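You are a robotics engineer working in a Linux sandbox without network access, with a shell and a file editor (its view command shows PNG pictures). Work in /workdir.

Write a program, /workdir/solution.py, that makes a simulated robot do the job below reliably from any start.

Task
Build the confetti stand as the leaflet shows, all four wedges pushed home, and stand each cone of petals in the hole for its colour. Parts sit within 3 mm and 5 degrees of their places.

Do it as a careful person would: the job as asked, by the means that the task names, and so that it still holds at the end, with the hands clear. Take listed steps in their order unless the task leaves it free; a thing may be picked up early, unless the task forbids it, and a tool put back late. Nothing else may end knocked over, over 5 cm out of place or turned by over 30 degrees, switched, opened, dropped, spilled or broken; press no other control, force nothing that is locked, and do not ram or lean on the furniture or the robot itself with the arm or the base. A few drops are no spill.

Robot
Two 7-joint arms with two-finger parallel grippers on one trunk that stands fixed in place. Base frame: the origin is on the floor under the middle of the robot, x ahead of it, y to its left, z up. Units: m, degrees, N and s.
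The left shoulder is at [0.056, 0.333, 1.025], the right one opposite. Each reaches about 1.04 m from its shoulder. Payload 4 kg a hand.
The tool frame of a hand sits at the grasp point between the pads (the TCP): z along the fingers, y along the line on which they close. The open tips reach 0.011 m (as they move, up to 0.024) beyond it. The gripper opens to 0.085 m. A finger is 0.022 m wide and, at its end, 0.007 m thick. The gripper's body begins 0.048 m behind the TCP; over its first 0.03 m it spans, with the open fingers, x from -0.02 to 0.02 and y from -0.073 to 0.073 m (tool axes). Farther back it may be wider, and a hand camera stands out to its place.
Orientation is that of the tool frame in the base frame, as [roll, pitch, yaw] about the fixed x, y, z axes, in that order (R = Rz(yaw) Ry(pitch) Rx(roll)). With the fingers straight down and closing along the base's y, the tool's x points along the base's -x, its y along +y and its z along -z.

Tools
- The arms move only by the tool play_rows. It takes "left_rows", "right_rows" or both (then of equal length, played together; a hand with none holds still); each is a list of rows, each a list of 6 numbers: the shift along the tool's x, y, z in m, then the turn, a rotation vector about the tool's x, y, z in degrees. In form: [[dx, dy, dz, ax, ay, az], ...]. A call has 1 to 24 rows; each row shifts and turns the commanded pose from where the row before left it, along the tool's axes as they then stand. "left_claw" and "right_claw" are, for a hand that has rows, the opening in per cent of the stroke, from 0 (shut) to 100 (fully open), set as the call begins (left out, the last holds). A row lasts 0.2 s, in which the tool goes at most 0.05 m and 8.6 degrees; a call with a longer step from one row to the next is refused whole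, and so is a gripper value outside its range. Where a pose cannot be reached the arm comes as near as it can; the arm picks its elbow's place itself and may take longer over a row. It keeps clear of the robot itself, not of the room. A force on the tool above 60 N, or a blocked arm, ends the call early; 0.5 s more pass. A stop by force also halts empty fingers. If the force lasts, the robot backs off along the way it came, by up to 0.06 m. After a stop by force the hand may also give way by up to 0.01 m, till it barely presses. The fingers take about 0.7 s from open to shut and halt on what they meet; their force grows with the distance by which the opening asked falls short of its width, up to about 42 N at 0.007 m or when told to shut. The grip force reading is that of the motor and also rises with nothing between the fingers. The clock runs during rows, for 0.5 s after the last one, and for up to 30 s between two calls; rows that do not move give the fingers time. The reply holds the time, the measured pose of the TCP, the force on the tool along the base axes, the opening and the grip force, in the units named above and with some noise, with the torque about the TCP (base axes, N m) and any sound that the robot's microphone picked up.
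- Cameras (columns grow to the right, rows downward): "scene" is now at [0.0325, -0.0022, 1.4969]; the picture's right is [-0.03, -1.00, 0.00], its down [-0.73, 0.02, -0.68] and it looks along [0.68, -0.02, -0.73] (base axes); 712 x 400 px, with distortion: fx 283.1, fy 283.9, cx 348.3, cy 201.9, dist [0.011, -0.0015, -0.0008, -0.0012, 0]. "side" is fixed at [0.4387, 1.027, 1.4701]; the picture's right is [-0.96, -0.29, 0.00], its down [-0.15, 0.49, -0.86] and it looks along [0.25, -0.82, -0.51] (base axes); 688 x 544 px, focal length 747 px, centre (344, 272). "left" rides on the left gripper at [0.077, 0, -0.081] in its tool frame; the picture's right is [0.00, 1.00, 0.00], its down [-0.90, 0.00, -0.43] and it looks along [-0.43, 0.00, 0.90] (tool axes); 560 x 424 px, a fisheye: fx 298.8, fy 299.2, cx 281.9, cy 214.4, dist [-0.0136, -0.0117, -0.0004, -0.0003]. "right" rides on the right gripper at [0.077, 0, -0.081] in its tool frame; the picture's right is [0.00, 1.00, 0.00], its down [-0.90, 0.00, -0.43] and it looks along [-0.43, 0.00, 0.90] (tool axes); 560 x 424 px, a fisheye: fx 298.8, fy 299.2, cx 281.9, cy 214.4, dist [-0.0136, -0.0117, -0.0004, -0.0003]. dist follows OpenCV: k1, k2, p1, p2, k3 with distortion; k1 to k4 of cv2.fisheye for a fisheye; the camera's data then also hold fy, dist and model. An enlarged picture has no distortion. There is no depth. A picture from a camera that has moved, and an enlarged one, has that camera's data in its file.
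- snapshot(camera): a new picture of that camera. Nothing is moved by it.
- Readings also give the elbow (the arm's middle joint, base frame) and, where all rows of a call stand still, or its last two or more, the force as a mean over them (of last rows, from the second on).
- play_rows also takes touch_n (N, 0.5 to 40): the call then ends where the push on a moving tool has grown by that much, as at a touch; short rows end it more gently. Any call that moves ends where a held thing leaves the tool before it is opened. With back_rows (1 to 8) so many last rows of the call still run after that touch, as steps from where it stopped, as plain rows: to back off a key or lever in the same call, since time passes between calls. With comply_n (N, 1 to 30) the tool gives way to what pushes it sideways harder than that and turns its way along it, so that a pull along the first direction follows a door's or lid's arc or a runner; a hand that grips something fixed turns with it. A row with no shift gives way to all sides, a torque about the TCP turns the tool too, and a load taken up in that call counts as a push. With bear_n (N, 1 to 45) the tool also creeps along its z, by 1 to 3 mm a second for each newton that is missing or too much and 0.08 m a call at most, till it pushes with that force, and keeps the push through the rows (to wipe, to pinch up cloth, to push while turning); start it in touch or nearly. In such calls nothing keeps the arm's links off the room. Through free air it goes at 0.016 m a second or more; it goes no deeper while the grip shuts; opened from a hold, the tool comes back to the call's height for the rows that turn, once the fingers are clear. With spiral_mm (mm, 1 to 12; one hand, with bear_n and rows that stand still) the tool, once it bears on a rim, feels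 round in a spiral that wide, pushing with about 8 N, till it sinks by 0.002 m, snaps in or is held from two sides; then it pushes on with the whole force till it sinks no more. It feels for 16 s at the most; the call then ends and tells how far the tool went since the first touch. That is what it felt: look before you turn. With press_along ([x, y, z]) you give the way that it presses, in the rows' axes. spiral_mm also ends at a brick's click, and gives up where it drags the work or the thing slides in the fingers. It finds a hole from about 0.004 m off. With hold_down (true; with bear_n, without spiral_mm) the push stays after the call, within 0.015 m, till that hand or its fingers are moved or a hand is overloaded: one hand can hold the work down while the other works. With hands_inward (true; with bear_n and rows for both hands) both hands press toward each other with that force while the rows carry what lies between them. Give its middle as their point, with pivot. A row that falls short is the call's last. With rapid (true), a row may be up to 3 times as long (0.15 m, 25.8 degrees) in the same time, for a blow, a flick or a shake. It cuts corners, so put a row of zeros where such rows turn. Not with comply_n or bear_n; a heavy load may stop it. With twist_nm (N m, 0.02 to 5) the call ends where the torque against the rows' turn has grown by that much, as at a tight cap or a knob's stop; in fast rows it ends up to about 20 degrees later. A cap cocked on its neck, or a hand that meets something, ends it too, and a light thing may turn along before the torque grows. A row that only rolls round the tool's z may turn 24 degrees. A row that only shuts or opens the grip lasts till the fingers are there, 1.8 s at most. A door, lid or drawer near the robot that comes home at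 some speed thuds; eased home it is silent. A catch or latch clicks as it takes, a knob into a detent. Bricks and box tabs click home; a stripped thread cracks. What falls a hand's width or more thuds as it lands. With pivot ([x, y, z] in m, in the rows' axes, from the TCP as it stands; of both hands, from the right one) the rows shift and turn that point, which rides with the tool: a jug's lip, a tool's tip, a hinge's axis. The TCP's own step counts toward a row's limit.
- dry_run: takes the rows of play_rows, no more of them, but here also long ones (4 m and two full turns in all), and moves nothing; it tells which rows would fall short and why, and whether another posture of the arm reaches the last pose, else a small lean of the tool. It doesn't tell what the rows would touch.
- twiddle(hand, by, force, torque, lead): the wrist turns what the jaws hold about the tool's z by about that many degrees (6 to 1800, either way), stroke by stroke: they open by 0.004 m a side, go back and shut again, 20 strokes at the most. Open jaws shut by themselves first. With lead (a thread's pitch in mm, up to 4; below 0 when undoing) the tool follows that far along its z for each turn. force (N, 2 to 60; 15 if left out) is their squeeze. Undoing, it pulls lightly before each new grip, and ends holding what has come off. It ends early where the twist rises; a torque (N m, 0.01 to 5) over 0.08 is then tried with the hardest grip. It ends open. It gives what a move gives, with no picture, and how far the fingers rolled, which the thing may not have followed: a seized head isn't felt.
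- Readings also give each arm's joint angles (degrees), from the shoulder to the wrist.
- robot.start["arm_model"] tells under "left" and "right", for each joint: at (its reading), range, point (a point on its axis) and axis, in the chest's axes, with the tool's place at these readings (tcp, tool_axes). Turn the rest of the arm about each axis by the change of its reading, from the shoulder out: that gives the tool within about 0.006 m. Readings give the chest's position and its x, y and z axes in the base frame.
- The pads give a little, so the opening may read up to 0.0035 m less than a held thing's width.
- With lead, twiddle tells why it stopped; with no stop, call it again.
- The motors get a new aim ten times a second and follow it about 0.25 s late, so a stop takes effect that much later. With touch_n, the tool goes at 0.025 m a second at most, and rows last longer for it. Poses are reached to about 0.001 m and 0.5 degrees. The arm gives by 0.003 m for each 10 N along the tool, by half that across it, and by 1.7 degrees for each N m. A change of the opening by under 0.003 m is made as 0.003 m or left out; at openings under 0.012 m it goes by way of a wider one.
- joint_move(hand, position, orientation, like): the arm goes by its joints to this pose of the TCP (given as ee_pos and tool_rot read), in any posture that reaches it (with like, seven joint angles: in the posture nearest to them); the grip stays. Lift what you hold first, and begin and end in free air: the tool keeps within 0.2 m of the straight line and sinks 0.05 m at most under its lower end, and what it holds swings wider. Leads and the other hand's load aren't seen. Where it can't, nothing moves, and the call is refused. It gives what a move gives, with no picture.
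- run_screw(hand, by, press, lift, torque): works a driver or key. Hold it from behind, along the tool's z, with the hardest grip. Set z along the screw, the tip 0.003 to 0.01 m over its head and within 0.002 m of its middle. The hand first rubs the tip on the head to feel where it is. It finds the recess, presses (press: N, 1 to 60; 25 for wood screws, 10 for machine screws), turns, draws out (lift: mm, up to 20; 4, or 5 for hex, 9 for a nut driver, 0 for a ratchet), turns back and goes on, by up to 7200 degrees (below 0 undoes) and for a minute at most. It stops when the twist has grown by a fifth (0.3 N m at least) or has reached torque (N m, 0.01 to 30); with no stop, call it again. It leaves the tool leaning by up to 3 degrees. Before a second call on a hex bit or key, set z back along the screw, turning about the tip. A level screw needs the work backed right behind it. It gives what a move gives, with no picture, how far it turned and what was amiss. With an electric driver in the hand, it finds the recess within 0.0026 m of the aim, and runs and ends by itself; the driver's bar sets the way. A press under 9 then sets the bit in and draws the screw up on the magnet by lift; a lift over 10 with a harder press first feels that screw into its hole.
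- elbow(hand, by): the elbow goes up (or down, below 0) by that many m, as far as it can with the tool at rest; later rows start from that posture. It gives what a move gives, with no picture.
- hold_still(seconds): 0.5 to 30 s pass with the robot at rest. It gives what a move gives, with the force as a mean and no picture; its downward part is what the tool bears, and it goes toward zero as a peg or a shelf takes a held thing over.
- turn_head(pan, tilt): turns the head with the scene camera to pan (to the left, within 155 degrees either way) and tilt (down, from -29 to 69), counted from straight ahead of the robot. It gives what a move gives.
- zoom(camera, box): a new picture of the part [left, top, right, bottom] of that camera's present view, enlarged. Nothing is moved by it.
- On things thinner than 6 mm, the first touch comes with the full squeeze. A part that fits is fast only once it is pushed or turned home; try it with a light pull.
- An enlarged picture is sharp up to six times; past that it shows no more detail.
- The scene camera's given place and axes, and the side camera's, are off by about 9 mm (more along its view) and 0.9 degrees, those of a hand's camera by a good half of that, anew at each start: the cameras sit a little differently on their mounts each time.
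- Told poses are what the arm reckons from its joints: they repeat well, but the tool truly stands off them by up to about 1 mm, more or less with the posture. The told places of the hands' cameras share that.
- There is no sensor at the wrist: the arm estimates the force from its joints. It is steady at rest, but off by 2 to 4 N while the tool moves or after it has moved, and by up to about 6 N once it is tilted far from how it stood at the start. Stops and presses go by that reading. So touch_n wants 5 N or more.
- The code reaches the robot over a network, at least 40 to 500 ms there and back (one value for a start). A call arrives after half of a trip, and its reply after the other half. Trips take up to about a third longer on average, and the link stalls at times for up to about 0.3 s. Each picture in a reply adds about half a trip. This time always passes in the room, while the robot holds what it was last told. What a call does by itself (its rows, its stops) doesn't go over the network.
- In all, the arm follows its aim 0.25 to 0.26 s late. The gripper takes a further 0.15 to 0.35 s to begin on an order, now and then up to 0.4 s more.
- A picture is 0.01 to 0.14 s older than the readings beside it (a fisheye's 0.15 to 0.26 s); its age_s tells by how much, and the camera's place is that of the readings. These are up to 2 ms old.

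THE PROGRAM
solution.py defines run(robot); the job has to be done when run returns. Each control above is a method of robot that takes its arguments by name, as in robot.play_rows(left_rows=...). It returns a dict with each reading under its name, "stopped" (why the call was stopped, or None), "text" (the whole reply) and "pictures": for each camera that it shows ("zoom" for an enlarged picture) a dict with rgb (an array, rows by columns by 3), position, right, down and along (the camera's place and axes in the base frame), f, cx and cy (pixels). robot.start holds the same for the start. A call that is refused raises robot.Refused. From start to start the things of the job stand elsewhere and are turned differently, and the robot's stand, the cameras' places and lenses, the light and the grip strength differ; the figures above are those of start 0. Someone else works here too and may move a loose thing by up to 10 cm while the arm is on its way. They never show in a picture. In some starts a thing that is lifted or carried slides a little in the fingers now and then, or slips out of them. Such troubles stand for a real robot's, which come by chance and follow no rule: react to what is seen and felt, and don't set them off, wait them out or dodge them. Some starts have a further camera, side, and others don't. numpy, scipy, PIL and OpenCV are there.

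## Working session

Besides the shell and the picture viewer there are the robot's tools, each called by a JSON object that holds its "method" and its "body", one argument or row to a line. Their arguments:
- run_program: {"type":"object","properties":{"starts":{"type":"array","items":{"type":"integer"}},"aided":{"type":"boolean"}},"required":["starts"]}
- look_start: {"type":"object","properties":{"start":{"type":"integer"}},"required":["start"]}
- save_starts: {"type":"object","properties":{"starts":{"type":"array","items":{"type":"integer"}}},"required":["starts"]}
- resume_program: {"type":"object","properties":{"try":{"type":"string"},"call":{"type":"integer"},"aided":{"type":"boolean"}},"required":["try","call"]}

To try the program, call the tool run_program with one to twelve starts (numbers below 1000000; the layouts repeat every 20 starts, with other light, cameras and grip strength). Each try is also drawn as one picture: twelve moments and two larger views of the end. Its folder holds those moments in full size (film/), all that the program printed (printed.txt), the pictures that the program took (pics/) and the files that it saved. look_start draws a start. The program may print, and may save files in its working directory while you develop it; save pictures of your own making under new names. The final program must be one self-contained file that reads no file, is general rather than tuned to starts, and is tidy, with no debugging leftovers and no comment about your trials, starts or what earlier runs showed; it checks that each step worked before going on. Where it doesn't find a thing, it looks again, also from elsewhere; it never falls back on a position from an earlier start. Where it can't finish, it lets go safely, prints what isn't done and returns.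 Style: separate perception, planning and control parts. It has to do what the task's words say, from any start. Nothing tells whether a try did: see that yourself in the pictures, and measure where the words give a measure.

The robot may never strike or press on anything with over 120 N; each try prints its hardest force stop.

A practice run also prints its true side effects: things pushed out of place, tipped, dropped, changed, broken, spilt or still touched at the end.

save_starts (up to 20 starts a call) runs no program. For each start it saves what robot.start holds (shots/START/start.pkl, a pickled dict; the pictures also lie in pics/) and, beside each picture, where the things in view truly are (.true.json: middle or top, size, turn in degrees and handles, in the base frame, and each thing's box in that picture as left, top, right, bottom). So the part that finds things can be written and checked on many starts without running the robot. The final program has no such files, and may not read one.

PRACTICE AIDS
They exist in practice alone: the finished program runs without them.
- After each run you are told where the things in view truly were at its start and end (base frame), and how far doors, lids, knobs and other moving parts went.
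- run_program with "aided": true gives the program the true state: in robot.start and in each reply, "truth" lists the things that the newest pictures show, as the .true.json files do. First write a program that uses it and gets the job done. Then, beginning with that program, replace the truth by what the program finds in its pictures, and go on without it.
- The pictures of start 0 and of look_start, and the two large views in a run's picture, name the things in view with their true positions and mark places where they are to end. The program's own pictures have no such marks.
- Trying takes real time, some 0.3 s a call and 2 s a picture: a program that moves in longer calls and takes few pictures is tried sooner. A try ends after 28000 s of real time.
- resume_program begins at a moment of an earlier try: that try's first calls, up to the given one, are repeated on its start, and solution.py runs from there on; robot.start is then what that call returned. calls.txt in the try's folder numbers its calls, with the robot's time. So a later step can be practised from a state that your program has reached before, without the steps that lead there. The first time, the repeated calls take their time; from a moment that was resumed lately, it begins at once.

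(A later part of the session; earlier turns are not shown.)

```bash
cd /workdir/dev; wc -l p*.py; cat p6_job.py
```

```text
   101 p0_head.py
   330 p1_solids.py
   268 p2_perception.py
   196 p2b_finding.py
   459 p3_planning.py
   226 p4_control.py
   265 p5_bench.py
   485 p6_job.py
  2330 total


# ======================================================================================
# Handling parts
# ======================================================================================

ENDS = {"left": 1, "right": -1}


def lose(thing, how):
    thing.lost_at = thing.middle
    return Mishap(f"the {thing.name} {how}")


class Hands:
    """Takes, passes, steers and puts down parts, each checked by sight and touch."""

    def __init__(self, bench):
        self.bench, self.machine, self.planner = bench, bench.machine, bench.machine.planner

    def holder(self):
        return next((arm for arm in self.machine.arms if arm.held is not None), None)

    def watch(self, arm, target):
        """Brings the other hand's camera to where it sees the target from the side; returns the cameras to use."""
        other = self.planner.other(arm)
        sign = -ENDS[other.name]
        choices = [(sign * heading, down, distance, sign * roll) for distance in (0.26, 0.34, 0.42)
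                   for down in (30, 45, 60) for heading in (80, 60, 95) for roll in (45, 20)]
        T = self.planner.viewpoint(other, target, choices, [self.machine.eye("scene")[:3, 3]])
        if T is not None and self.machine.reach(other, T, rest=2):
            return ["scene", arm.name, other.name]
        self.machine.home(other)
        return ["scene", arm.name]

    def take(self, arm, part, grip, lift=0.032):
        bench, machine = self.bench, self.machine
        machine.home(self.planner.other(arm))
        machine.travel(arm, grip.at(part.T, 1), rest=3, opening=grip.opening)
        region = np.vstack([part.corners, around(part.middle, 0.025)])
        if bench.measure(bench.views(["scene", arm.name], region), bench.present(part), arm)[part][0] < SEEN:
            raise lose(part, "is not where it was")
        machine.go(arm, grip.at(part.T, 0.6))
        try:
            self.close_on(arm, part, grip)
        except Mishap:
            part.lost_at = part.middle
            raise
        bench.regroup(part)
        part.origin = part.T
        machine.go(arm, shift(z=lift) @ arm.T, 0.008)

    def close_on(self, arm, part, grip):
        machine = self.machine
        machine.feel(arm, grip.at(part.T), 0.005)
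        if apart(arm.T, grip.at(part.T))[0] > 0.003:
            raise Mishap(f"the fingers met something on the way to the {part.name}")
        (machine.pinch if grip.squeeze else machine.fingers)(arm, grip.squeeze)
        if abs(arm.gap - grip.width) > (0.0035 if grip.squeeze == 0 else 0.002):
            machine.fingers(arm, grip.opening)
            raise Mishap(f"the fingers did not close on the {part.name}")
        part.T = shift(*arm.T[:3, 1] * (arm.T[:3, 1] @ (arm.T - grip.at(part.T))[:3, 3])) @ part.T
        arm.hold(part, grip)

    def release(self, arm, opening=None):
        part, grip = arm.held, arm.way
        arm.let_go()
        self.machine.fingers(arm, opening or grip.opening)
        self.machine.go(arm, shift(*part.T[:3, :3] @ grip.way_out) @ arm.T, 0.012)

    def check_load(self, arm, views, things=(), slid=True):
        """Measures how the arm holds its part, and where the things are that the part is to meet."""
        part = arm.held
        support = self.bench.measure(views, [part, *things], slid=slid)
        share = support.pop(part)[0]
        if arm.way.squeeze and share < 0.6 and not self.machine.squeezes(arm):
            arm.miss_load()
        if share < SEEN:
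            raise Mishap(f"the {part.name} is not in the hand as it was")
        if things and overall(support) < SEEN:
            raise Mishap("the stand is not where it was")

    def fetch(self, parts, uses, seat, spares=(), lift=0.032):
        """Gets one of the parts into a hand with one of the uses (arm, grip), if need be by way of the other hand."""
        if self.holder() is None:
            choice = self.planner.pick(parts, uses, seat) or self.planner.pick_to_pass(parts, uses, spares)
            if choice is None:
                if parts and spares:
                    self.pull_clear(parts[0], spares)
                raise Mishap("the hands can't get at the part" if parts else "the part is not to be seen")
            arm, grip, part, part.T = choice
            self.take(arm, part, grip, lift)
        arm = self.holder()
        if spares and (arm, arm.way) not in uses:
            self.hand_over(arm, uses)
        return self.holder()

    def pull_clear(self, part, spares):
        """Drags a plate that the fingers can't get round to a freer place. It has to be looked for afresh then."""
        machine, clearing = self.machine, self.planner.clearing(part, spares)
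        part.lost_at = part.middle
        if clearing is None:
            return
        arm, start, end = clearing
        machine.home(self.planner.other(arm))
        machine.travel(arm, shift(z=0.04) @ start, opening=PULLING_GAP)
        machine.feel(arm, shift(z=0.002) @ start, 0.005)
        down = (-start[2, :3]).tolist()
        machine.play(arm, [], rest=6, bear_n=10, press_along=down)
        machine.line(arm, end @ inverse(start) @ arm.T, 0.006, bear_n=10, press_along=down)
        part.T = end @ inverse(start) @ part.laid
        part.lost_at = part.middle
        machine.go(arm, shift(z=0.05) @ arm.T)

    def hand_over(self, giver, uses):
        bench, machine, part, taker = self.bench, self.machine, giver.held, self.planner.other(giver)
        machine.home(taker)
        for taking, turn, meeting in itertools.islice(self.planner.meetings(giver, giver.way, part, uses), 6):
            if machine.reach(giver, meeting @ inverse(giver.grip @ turn), rest=2):
                break
        else:
            raise Mishap(f"the hands can't meet over the {part.name}")
        part.T = part.T @ turn
        giver.hold(part, giver.way.turned(inverse(turn)))
        self.check_load(giver, bench.views(["scene", giver.name], surroundings([part], 0.02)))
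        machine.go(giver, meeting @ inverse(giver.grip))
        machine.travel(taker, taking.at(part.T, 1), rest=3, opening=taking.opening)
        self.check_load(giver, bench.views(["scene", "left", "right"], part.corners))
        machine.go(taker, taking.at(part.T, 0.6))
        self.close_on(taker, part, taking)
        self.release(giver)
        machine.home(giver)

    def line_up(self, arm, goal, cameras, spots, size, things, tolerance):
        """Steers the held part to goal() by sight till it is within the tolerance (mm) along each axis.

        The cameras look at the spots of the part, both where they are and where they are to be.
        """
        part = arm.held
        for attempt in range(5):
            regions = [np.vstack([around(apply(T, spot), size) for T in (part.T, goal())]) for spot in spots]
            self.check_load(arm, self.bench.views(cameras, *regions), things, slid=attempt == 0)
            if np.all(misplacement(part, goal()) < np.array(tolerance) * MM):
                return
            self.machine.go(arm, goal() @ inverse(arm.grip), 0.006, rest=2)

    def lower(self, arm, seat, stand):
        """Lowers the held plate into its seat and lets go. Returns the cameras that see it there.

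        A plate that has gone in some way is never pulled back, as it might take the stand with it.
        """
        machine, part = self.machine, arm.held
        handling = HANDLING[part.name]

        def over(height, aside=0.0):
            return shift(z=handling.depth + height) @ seat() @ shift(y=aside)

        machine.travel(arm, over(0.032) @ inverse(arm.grip), rest=2)
        cameras = self.watch(arm, apply(over(0.008), handling.joints[0 if arm.name == "left" else -1]))
        for aside in (0, 0.7 * MM, -0.7 * MM):
            self.line_up(arm, lambda: over(0.004), cameras, handling.joints, 0.045, stand, handling.tolerance)
            machine.go(arm, over(0.002, aside) @ inverse(arm.grip), 0.003)
            machine.feel(arm, over(-handling.depth + handling.short, aside) @ inverse(arm.grip), 0.003)
            if part.T[2, 3] - seat()[2, 3] < 0.45 * handling.depth:
                self.release(arm)
                return cameras
            machine.go(arm, shift(z=over(0.010)[2, 3] - part.T[2, 3]) @ arm.T, 0.005, rest=2)
        raise Mishap(f"the {part.name} did not go in")

    def set_down(self, arm, spot):
        """Lays the held part down at that pose."""
        part = arm.held
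        self.machine.travel(arm, shift(z=0.1 if part.name == "cone" else 0.025) @ spot @ inverse(arm.grip))
        self.machine.feel(arm, shift(z=0.0015) @ spot @ inverse(arm.grip), 0.004, 8)
        self.release(arm)
        part.T = spot

    def put_back(self, arm):
        """Lays the held part where it came from; where the hand can't, it lowers it till it rests on something."""
        part, carrier = arm.held, self.bench.named("carrier")[0]
        if self.planner.fit(arm, arm.way, part, part.origin) > -MM:
            return self.set_down(arm, part.origin)
        self.machine.reach(arm, shift(*(carrier.middle - part.middle)[:2]) @ arm.T)
        self.machine.feel(arm, shift(z=TABLE - part.corners[:, 2].min()) @ arm.T, 0.005, 8)
        self.release(arm)
        part.lost_at = part.middle

    def wedge_for(self, arm, grip, wedges):
        """One of the wedges that the arm can take with that grip. If there is none, one is laid out for it."""
        def handy(part, T, up):
            if up == UPRIGHT:
                return self.planner.fit(arm, grip, part, T)
            return max(self.planner.fit(self.machine.right, tipper, part, T) for tipper in wedge_grips_to_tip(up)[1])

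        for _ in range(5):
            wedges = sorted((part for part in wedges if part.up in RESTS["wedge"]),
                            key=lambda part: RESTS["wedge"].index(part.up))
            eases = [handy(part, part.T, UPRIGHT) if part.up == UPRIGHT else -1 for part in wedges]
            if max(eases, default=0) > 1.5 * MM:
                return wedges[np.argmax(eases)]
            move = next(filter(None, (self._wedge_move(part, wedges, handy) for part in wedges)), None)
            if move is None:
                break
            mover, part, taking, putting, spot = move
            self.take(mover, part, taking)
            mover.way = putting
            self.set_down(mover, spot)
        raise Mishap("the hands can't get at a wedge" if wedges else "no wedge is to be seen")

    def _wedge_move(self, part, wedges, handy):
        """An arm, grips and a spot on the empty carrier that leave the wedge nearer to upright, or handier."""
        planner, carrier = self.planner, self.bench.named("carrier")[0]
        others = [wedge.middle for wedge in wedges if wedge is not part]
        spots = [carrier.T @ shift(0.015, y, 0.006) for y in (-0.02, 0.05, -0.07)]
        spot = next((T for T in spots if all(np.linalg.norm(T[:3, 3] - other) > 0.06 for other in others)), spots[0])
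        ways = [wedge_grips_to_tip(part.up)] * (part.up != UPRIGHT) + [(part.up, list(wedge_grips_from_above(part.up)))]
        for up, grips in ways:
            lying = [spot @ pose(rot_z(yaw)) @ WEDGE.resting(up) for yaw in range(0, 360, 30)]
            lying = [(ease, T) for T in lying if (ease := handy(part, T, up)) > 0]
            for arm in self.machine.arms[::-1]:
                moves = []
                for grip in grips:
                    if (taking := planner.fit(arm, grip, part, part.T)) > 0:
                        putting = grip.leaving(35 * np.array(up))
                        moves += [(taking + ease + laying, (arm, part, grip, putting, T)) for ease, T in lying
                                  if (laying := planner.fit(arm, putting, part, shift(z=0.003) @ T)) > 0]
                if moves:
                    return max(moves, key=lambda move: move[0])[1]
        return None


# ======================================================================================
# The job
# ======================================================================================

class Job:
    """The steps of the leaflet, one after the other."""
    ATTEMPTS = 7
    STEPS = {"finding the kit": ("survey",),
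             **{f"the {end} side": ("side", end) for end in ENDS},
             "the front rail": ("rail",),
             **{f"the {tier} shelf": ("shelf", tier) for tier in ("upper", "lower")},
             **{f"the {tier} {end} wedge": ("wedge", tier, end)
                for end in ("right", "left") for tier in ("upper", "lower")},
             "the sign": ("sign",),
             **{f"cone {k + 1} from the right on the {tier} shelf": ("cone", tier, y)
                for tier in ("upper", "lower") for k, y in enumerate(HOLES[::-1])}}

    def __init__(self, robot):
        self.bench = Bench(robot)
        self.hands, self.machine, self.planner = Hands(self.bench), self.bench.machine, self.bench.machine.planner
        self.pattern = {}                            # the colour for each hole
        self.done = {}                               # for each step that is done, its part
        self.attempt = 0

    def run(self):
        for _ in range(2):
            if not all(self.step(title) for title in self.missing()) or self.inspect():
                break
        self.finish()
        print("Not done: " + ", ".join(self.missing()) if self.missing() else "The stand is built and filled.")

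    def missing(self):
        return [title for title, step in self.STEPS.items() if step not in self.done]

    def step(self, title):
        """Tries a step till it is done, with a fresh look after each mishap. Returns whether it is."""
        step = self.STEPS[title]
        for self.attempt in range(self.ATTEMPTS):
            try:
                if self.attempt:
                    self.recover()
                self.done[step] = getattr(self, step[0])(*step[1:])
                return True
            except Exception as trouble:
                print(f"{title}: {trouble}")
        return False

    def recover(self):
        machine, holder = self.machine, self.hands.holder()
        free = [arm for arm in machine.arms if arm is not holder]
        for arm in free:
            machine.withdraw(arm)
        for arm in free:
            machine.home(arm)
        if holder is not None and holder.held.name in ("wedge", "cone"):
            self.hands.put_back(holder)
            machine.home(holder)
        elif holder is not None:
            machine.stand_by(holder)
        if ("survey",) in self.done:
            self.bench.review()

    def finish(self):
        """Lets go of what is still held and takes both hands away."""
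        for arm in self.machine.arms * 2:
            try:
                if arm.held is not None:
                    self.hands.put_back(arm)
                self.machine.withdraw(arm)
                self.machine.home(arm)
            except Exception as trouble:
                print(f"leaving: {trouble}")

    # ---- looking round ----

    def survey(self):
        """Finds everything and reads the colours. Returns the base."""
        bench, machine = self.bench, self.machine
        bench.add([Thing("unseen", Shape([box((-300, 300), (-600, 600), (0, 220))], spacing=200), shift(0.8, 0, TABLE))])
        for arm in machine.arms:
            if not self.attempt:
                machine.unwind(arm)
        for arm in machine.arms:
            machine.home(arm)
        machine.face(*((0, 43), (3, 47), (-3, 40))[self.attempt % 3])
        bench.find_kit(45 if self.attempt < 3 else 180)
        bench.find_wedges(4)
        sign, leaflet, cones = bench.named("sign")[0], bench.named("leaflet")[0], bench.named("cone")
        face_sign(bench.views(["scene"], sign.corners), sign, bench.others([sign]))

        def read(cameras_for):
            for view in bench.views(cameras_for(leaflet.middle, (35, 50)), leaflet.corners):
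                adjust([view], [leaflet], [Freedom([leaflet], (5, 5, 2, 0.3, 0.3, 2))], bench.things)
                self.pattern = read_leaflet(view, leaflet, bench.others([leaflet]))
            for view in bench.views(cameras_for(cones[4].T[:3, 3], (80, 65)), surroundings(cones, 0)):
                read_cones(view, cones)
            return self.pattern and sorted(self.pattern.values()) == sorted(str(cone.paint) for cone in cones)

        if not read(lambda *_: ["scene"]) and not read(lambda target, downs: bench.hover(target, 0.38, downs)):
            raise Mishap("the cones' colours don't match the leaflet's")
        return bench.named("base")[0]

    def inspect(self):
        """Looks over the finished stand. A cone that is out of its hole is to be done again."""
        try:
            for arm in self.machine.arms:
                self.machine.home(arm)
            stand = self.stand()
            support = self.bench.measure(self.bench.views(["scene"], surroundings(stand, 0.01)), stand)
        except Exception as trouble:
            print(f"the last look: {trouble}")
            return True
        for step, part in list(self.done.items()):
            if step[0] == "cone" and support[part][0] < 0.3 and support[part][1] > 40:
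                del self.done[step]
                part.lost_at = part.middle
        return not self.missing()

    def stand(self):
        return self.bench.present(self.done["survey", ])

    def loose(self, name):
        return [thing for thing in self.bench.named(name) if thing not in self.done.values() and not thing.lost]

    def between_sides(self, x, z):
        """The level pose midway between the same spot (mm) of both sides."""
        left, right = (apply(self.done["side", end].T, np.array([x, 0, z]) * MM) for end in ENDS)
        return flat(*(left + right) / 2, np.degrees(np.arctan2(right[0] - left[0], left[1] - right[1])))

    def settle(self, part, seat, cameras):
        """Checks that a part that has been let go sits in its seat, from now on with the stand. Returns the part."""
        part.T = seat
        self.bench.regroup(part, self.done["survey", ])
        views = self.bench.views(cameras, np.vstack([part.corners, around(part.middle, 0.03)]))
        share = self.bench.measure(views, self.stand(), free=[part])[part][0]
        if part.name == "cone":
            sits = apart(part.T, seat)[0] < 0.0035 and part.T[2, 2] > np.cos(np.radians(4.5))
        else:
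            sits = misplacement(part, seat).max() < 0.003
        if share < SEEN or not sits:
            raise lose(part, "does not sit in its place")
        return part

    # ---- the plates ----

    def plate(self, name, seat, order):
        handling = HANDLING[name]
        uses = [(getattr(self.machine, hand), grip) for hand, grip in handling.uses]
        arm = self.hands.fetch(sorted(self.loose(name), key=order), uses, seat(), handling.spares)
        part, cameras = arm.held, self.hands.lower(arm, seat, self.stand())
        return self.settle(part, seat(), cameras)

    def side(self, end):
        base = self.done["survey", ]
        return self.plate("side", lambda: base.T @ shift(y=ENDS[end] * SPAN * MM), lambda side: -side.middle[1])

    def rail(self):
        return self.plate("rail", lambda: self.between_sides(RAIL_NOTCH[0], RAIL_NOTCH[1] - BOARD_NOTCH_DEPTH), id)

    def shelf(self, tier):
        x, shoulder = TIERS[tier]
        return self.plate("shelf", lambda: shift(z=(SHELF_THICKNESS - TAB_HEIGHT) * MM)
                          @ self.between_sides(x, shoulder + TAB_HEIGHT), lambda shelf: shelf.middle[0])

    def sign(self):
        return self.plate("sign", lambda: self.between_sides(SIGN_NOTCH[0], SIGN_NOTCH[1] - BOARD_NOTCH_DEPTH), id)

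    # ---- the wedges ----

    def wedge(self, tier, end):
        arm, side = getattr(self.machine, end), self.done["side", end]
        (x, shoulder), heading = TIERS[tier], 0 if end == "right" else 180

        def seat():
            return side.T @ flat(x * MM, ENDS[end] * 4.5 * MM, (shoulder + SHELF_THICKNESS) * MM, heading)

        def started(wedge):
            inside = inverse(seat()) @ wedge.T
            return np.all(np.abs(inside[:3, 3] - (0, -0.007, 0)) < (0.003, 0.011, 0.003)) and apart(inside, np.eye(4))[1] < 25

        part = next(filter(started, self.loose("wedge")), None)
        lean = next((lean for lean in (25, 35)
                     if self.planner.fit(arm, wedge_grip(heading, lean), part, shift(z=0.02) @ seat()) > 3 * MM), 45)
        cameras = ["scene", end]
        if part is None:
            grip = wedge_grip(heading, lean)
            part = self.hands.wedge_for(arm, grip, self.loose("wedge"))
            self.hands.take(arm, part, grip)
            cameras = self.start_wedge(arm, seat, [side, self.done["shelf", tier]])
        self.pinch_wedge(arm, part, seat(), wedge_grip(heading, lean, y=-1.4, width=21, opening=58))
        return self.settle(part, seat(), cameras)

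    def start_wedge(self, arm, seat, things):
        """Puts the tip of the held wedge into its hole and lets go. Returns the cameras that see it there."""
        hands, machine, part = self.hands, self.machine, arm.held
        machine.travel(arm, seat() @ shift(0, -0.028, 0.014) @ inverse(arm.grip), rest=2)
        cameras = hands.watch(arm, seat()[:3, 3])
        for _ in range(3):
            hands.line_up(arm, lambda: seat() @ shift(0, -0.021, 0.0015), cameras, [(0, 0.009, 0.004)], 0.032, things,
                          (0.9, 1.5, 1.2))
            machine.feel(arm, seat() @ shift(0, -0.0145, 0.001) @ inverse(arm.grip), 0.002, 8)
            if (inverse(seat()) @ part.T)[1, 3] > -0.0165:
                hands.release(arm, 0.016)
                return cameras
            machine.go(arm, seat() @ shift(0, -0.026, 0.005) @ inverse(arm.grip), 0.004, rest=2)
        raise Mishap("the wedge did not go into its hole")

    def pinch_wedge(self, arm, part, seat, pinch):
        """Pushes a wedge home by closing the fingers on its head and on the far side of the tab."""
        machine = self.machine
        machine.travel(arm, pinch.at(seat, 1), opening=pinch.opening)
        machine.feel(arm, pinch.at(seat), 0.005)
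        if apart(arm.T, pinch.at(seat))[0] > 0.003:
            raise lose(part, "is in the way of the fingers")
        for opening in (0.048, 0.040, 0.032, 0.026, 0):
            machine.fingers(arm, opening)
        machine.play(arm, [], rest=3)
        gap = arm.gap
        machine.fingers(arm, max(0.032, gap + 0.008))
        machine.go(arm, pinch.at(seat, 1), 0.012)
        if abs(gap - pinch.width) > 0.0012:
            raise lose(part, "did not go home")

    # ---- the cones ----

    def cone(self, tier, y):
        machine, arm, shelf = self.machine, self.machine.left, self.done["shelf", tier]

        def seat():
            return shelf.T @ shift(0, y * MM, CONE_PROUD["shelf"] * MM)

        cones = [cone for cone in self.loose("cone") if cone.paint == self.pattern[tier, y]]
        seated = next((cone for cone in cones if apart(cone.T, seat())[0] < 0.004), None)
        if seated is not None:
            return self.settle(seated, seat(), ["scene", *self.bench.hover(seat()[:3, 3], 0.25)])
        uses = []
        for lean in (40, 30, 50, 60):
            grips = [cone_grip(heading, lean) for heading in (-40, -30, -50, -20, -60)]
            eases = np.round([self.planner.ease(arm, [grip.at(seat(), out) for out in (2.2, 1.4, 0.7, 0.3, 0)], 0.047)
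                              for grip in grips], 4)
            uses.append((eases.max(), grips[eases.argmax()]))
        uses = [(arm, grip) for ease, grip in sorted(uses, key=lambda use: -use[0]) if ease > -2 * MM]
        part = self.hands.fetch(cones, uses, seat(), lift=0.10).held
        machine.travel(arm, shift(z=0.10) @ seat() @ inverse(arm.grip), rest=2)
        region = np.vstack([part.corners, around(seat()[:3, 3], 0.04)])
        self.hands.check_load(arm, self.bench.views(["scene", "left"], region), [shelf])
        machine.go(arm, shift(z=0.09) @ seat() @ inverse(arm.grip))
        machine.go(arm, shift(z=0.0025) @ seat() @ inverse(arm.grip), 0.008)
        self.hands.release(arm, 0.047)
        return self.settle(part, seat(), ["scene", "left"])


def run(robot):
    Job(robot).run()
```

```bash
cd /workdir; ls; ls runs | tail -30; dev/lg runs/026_start33 | tail -120
```

```text
dev
pics
runs
shots
solution.py
start0
023_start2
023_start3
023_start7
023_start9
024_start16
024_start17
024_start18
024_start19
024_start20
024_start21
024_start22
024_start23
024_start24
024_start25
024_start26
024_start28
025_start17
025_start18
025_start20
025_start24
026_start27
026_start29
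026_start30
026_start31
026_start32
026_start33
026_start34
026_start35
026_start36
026_start37sed: can't read /workdir/runs/runs/026_start33/log.txt: No such file or directory
```

```bash
cd /workdir; dev/lg 026_start33 | tail -90; ls runs/026_start33 | tail -60
```

```text
 SEEK cone True (7s)
 misplacement cone [5.23 4.7 0.82] [0.7 -0.7 -0.6 0.4 -0.2 -10.3]
 RECOVERED
 #556 t=1038 r n=7 p=[681.5 -52.2 1021.9] F=[1.5 0.3 1.4] gap=24.1/0.1 q=[35 38 13 62 3 60 -28] 
 MEASURE #558 ['s', 'r'] base:0.78/181 side:0.81/105 side:0.94/177 rail:1.00/371 shelf:0.80/213 shelf:0.71/392 wedge:0.89/9 wedge:0.89/184 wedge:1.00/53 wedge:1.00/74 cone:0.87/296[1.7 0.8 0
cone 2 from the right on the lower shelf: the cone does not sit in its place
 #559 t=1043 r n=12 p=[540.3 -461.5 1070.5] F=[0.5 1.3 -0.2] gap=24.1/0.1 q=[-8 15 13 86 -10 65 24] 
 REFIND carrier True (5s)
 REFIND base True (11s)
 REFIND rack True (4s)
 REFIND holder True (2s)
 REFIND tray True (3s)
 REFIND leaflet True (3s)
 #567 t=1062 r n=15 p=[650.3 -52.3 1086.8] F=[1.8 0.9 0.4] gap=24.1/0.0 q=[36 33 11 58 6 68 -29] 
 FALLEN 2 cone 0.77 [765.2 -51.2 880.3 -1.7 4.5 -2.2] ['scene', 'right'] (0s)
 misplacement cone [4.17 1.8 32.91] [4.1 1.8 30.3 -1.8 4.3 -0.]
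 SEEK cone True (6s)
 misplacement cone [3.17 3.45 0.28] [0.1 -0.4 -0.2 0.2 0.1 -7.9]
 RECOVERED
 #572 t=1065 r n=7 p=[681.7 -51.8 1021.2] F=[0.1 1.2 0.7] gap=24.1/0.0 q=[34 38 10 61 5 60 -29] 
 MEASURE #574 ['s', 'r'] base:0.78/181 side:0.83/104 side:0.94/177 rail:0.99/371 shelf:0.80/213 shelf:0.70/390 wedge:0.90/10 wedge:0.86/180 wedge:0.96/53 wedge:1.00/74 cone:0.86/296[1.8 0.9 
cone 2 from the right on the lower shelf: the cone does not sit in its place
 #575 t=1071 r n=12 p=[540.6 -460.8 1071.] F=[0.6 1.9 -2.2] gap=24.1/0.0 q=[-10 16 11 86 -9 65 23] 
 REFIND carrier True (2s)
 REFIND base True (8s)
 REFIND rack True (3s)
 REFIND holder True (2s)
 REFIND tray True (2s)
 REFIND leaflet True (2s)
 #583 t=1085 r n=15 p=[650.4 -52.3 1089.] F=[-0.5 0.4 -0.4] gap=24.1/0.1 q=[34 33 8 58 7 69 -30] 
 FALLEN 3 cone 0.74 [765.5 -51.4 879.9 -1.3 4.7 5.3] ['scene', 'right'] (0s)
 misplacement cone [4.41 0.98 32.16] [4.3 1. 29.8 -1. 4.5 -0.]
 SEEK cone True (6s)
 misplacement cone [1.37 1.21 0.81] [0.7 -0.6 -0.7 0.3 0. 1.7]
 RECOVERED
 #588 t=1089 r n=7 p=[681.6 -52.2 1021.6] F=[0.1 2.5 0.7] gap=24.1/0.1 q=[33 38 8 61 7 60 -30] 
 MEASURE #590 ['s', 'r'] base:0.79/182 side:0.84/104 side:0.94/177 rail:0.99/371 shelf:0.79/212 shelf:0.71/393 wedge:1.00/10 wedge:0.90/180 wedge:0.96/53 wedge:1.00/71 cone:0.86/296[1.8 1. -
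cone 2 from the right on the lower shelf: the cone does not sit in its place
 #591 t=1094 r n=12 p=[540.4 -461.4 1070.1] F=[1.2 1.2 -0.1] gap=24.1/0.0 q=[-12 15 8 86 -8 65 23] 
 REFIND carrier True (1s)
 REFIND base True (5s)
 REFIND rack True (4s)
 REFIND holder True (2s)
 REFIND tray True (2s)
 REFIND leaflet True (2s)
 #599 t=1108 r n=15 p=[650.3 -52.2 1086.9] F=[1.6 0.3 -0.3] gap=24.1/0.1 q=[32 33 4 58 10 69 -32] 
 FALLEN 4 cone 0.78 [765.4 -51.3 880. -1.3 4.6 4.9] ['scene', 'right'] (0s)
 misplacement cone [4.36 0.98 32.28] [4.3 1. 29.9 -1. 4.5 0.]
 SEEK cone True (6s)
 misplacement cone [1.15 1.09 0.78] [0.7 -0.6 -0.6 0.3 -0. 1.2]
 RECOVERED
 #604 t=1112 r n=7 p=[681.9 -51.7 1021.8] F=[-0.1 0. 0.7] gap=24.1/0.0 q=[31 38 4 61 10 61 -32] 
 MEASURE #606 ['s', 'r'] base:0.80/182 side:0.82/104 side:0.95/177 rail:0.99/371 shelf:0.80/213 shelf:0.70/391 wedge:1.00/10 wedge:0.92/172 wedge:0.98/53 wedge:1.00/70 cone:0.86/296[1.9 1. -
cone 2 from the right on the lower shelf: the cone does not sit in its place
 #607 t=1117 r n=12 p=[539.2 -460.8 1071.7] F=[0.7 4.2 -0.4] gap=24.1/0.0 q=[-14 15 5 86 -7 65 21] 
 REFIND carrier True (1s)
 REFIND base True (6s)
 REFIND rack True (3s)
 REFIND holder True (2s)
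 REFIND tray True (2s)
 REFIND leaflet True (2s)
 #615 t=1131 r n=15 p=[647.7 -51.3 1088.3] F=[0.1 -0.2 0.1] gap=24.1/0.0 q=[31 33 0 58 12 69 -33] 
 FALLEN 5 cone 0.78 [765.6 -51.4 879.9 -1.7 4.4 -6.9] ['scene', 'right'] (0s)
 misplacement cone [4. 1.84 32.52] [3.9 1.8 30. -1.9 4.1 -0.]
 SEEK cone True (6s)
 misplacement cone [4.82 4.74 0.76] [0.6 -0.6 -0.6 0.3 -0. -10.4]
 RECOVERED
 #620 t=1134 r n=7 p=[681. -52. 1021.8] F=[0.2 1.6 0.7] gap=24.1/0.1 q=[29 38 1 61 12 60 -33] 
 MEASURE #622 ['s', 'r'] base:0.79/182 side:0.84/104 side:0.95/177 rail:0.99/371 shelf:0.81/213 shelf:0.68/391 wedge:1.00/10 wedge:0.84/172 wedge:0.98/53 wedge:1.00/70 cone:0.86/296[1.9 1. -
cone 2 from the right on the lower shelf: the cone does not sit in its place
 #623 t=1139 r n=12 p=[541.1 -461.1 1070.7] F=[-1.6 1.4 -0.3] gap=24.1/0.0 q=[-18 16 1 85 -6 65 20] 
 REFIND carrier True (2s)
 REFIND base True (5s)
 REFIND rack True (3s)
 REFIND holder True (2s)
 REFIND tray True (3s)
 REFIND leaflet True (2s)
 #631 t=1153 r n=15 p=[649. -52.6 1086.9] F=[0.1 0.9 -1.5] gap=24.1/0.0 q=[30 33 -2 58 14 69 -34] 
 FALLEN 6 cone 0.77 [765.6 -51.4 879.9 -1.3 4.8 5.3] ['scene', 'right'] (0s)
 misplacement cone [4.52 1.03 32.05] [4.4 1. 29.6 -1.1 4.6 0.]
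 SEEK cone True (6s)
 misplacement cone [1.61 1.07 1.26] [1.1 -0.6 -1.1 0.3 0.2 1.2]
 RECOVERED
 #636 t=1157 r n=7 p=[682.3 -51.4 1022.2] F=[0.3 1.6 1.4] gap=24.1/0.0 q=[28 38 -2 61 14 61 -34] 
 MEASURE #638 ['s', 'r'] base:0.79/182 side:0.80/105 side:0.94/177 rail:0.99/371 shelf:0.80/212 shelf:0.67/394 wedge:1.00/10 wedge:0.88/172 wedge:0.98/52 wedge:1.00/69 cone:0.85/296[1.9 1. -
cone 2 from the right on the lower shelf: the cone does not sit in its place
 #639 t=1161 r n=12 p=[541.6 -462.1 1070.2] F=[1.8 3.5 -1.6] gap=24.1/0.0 q=[-20 16 -2 85 -5 65 20] 
Not done: cone 2 from the right on the lower shelf, cone 3 from the right on the lower shelf, cone 4 from the right on the lower shelf, cone 5 from the right on the lower shelf
 STATE carrier[578.9, 14.3, 740.0, -0.0, -0.0, -3.2] shelf[824.7, 1.8, 898.2, 0.1, 0.4, 4.3] shelf[759.3, -3.9, 858.0, 0.0, -0.2, 4.4] base[795.7, -0.7, 762.7, 0.0, 0.0, 4.3] rack[730.2, -25
== end t=1161 calls=639 real=1639 left: 4
m0515.jpg
m0515.pkl
m0521.jpg
m0521.pkl
m0524.jpg
m0524.pkl
m0534.jpg
m0534.pkl
m0540.jpg
m0540.pkl
m0558.jpg
m0558.pkl
m0574.jpg
m0574.pkl
m0590.jpg
m0590.pkl
m0606.jpg
m0606.pkl
m0622.jpg
m0622.pkl
m0638.jpg
m0638.pkl
moves.pkl
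pics
printed.txt
rc0540.pkl
rc0558.pkl
rc0574.pkl
rc0590.pkl
rc0606.pkl
rc0622.pkl
solution.py
v0011.pkl
v0012.pkl
v0014.pkl
v0016.pkl
v0018.pkl
v0022.pkl
v0024.pkl
v0026.pkl
v0029.pkl
v0030.pkl
v0031.pkl
v0032.pkl
v0033.pkl
v0034.pkl
v0035.pkl
v0036.pkl
v0037.pkl
v0038.pkl
v0039.pkl
v0040.pkl
v0042.pkl
v0043.pkl
v0050.pkl
v0051.pkl
v0052.pkl
v0054.pkl
v0055.pkl
v0056.pkl
```

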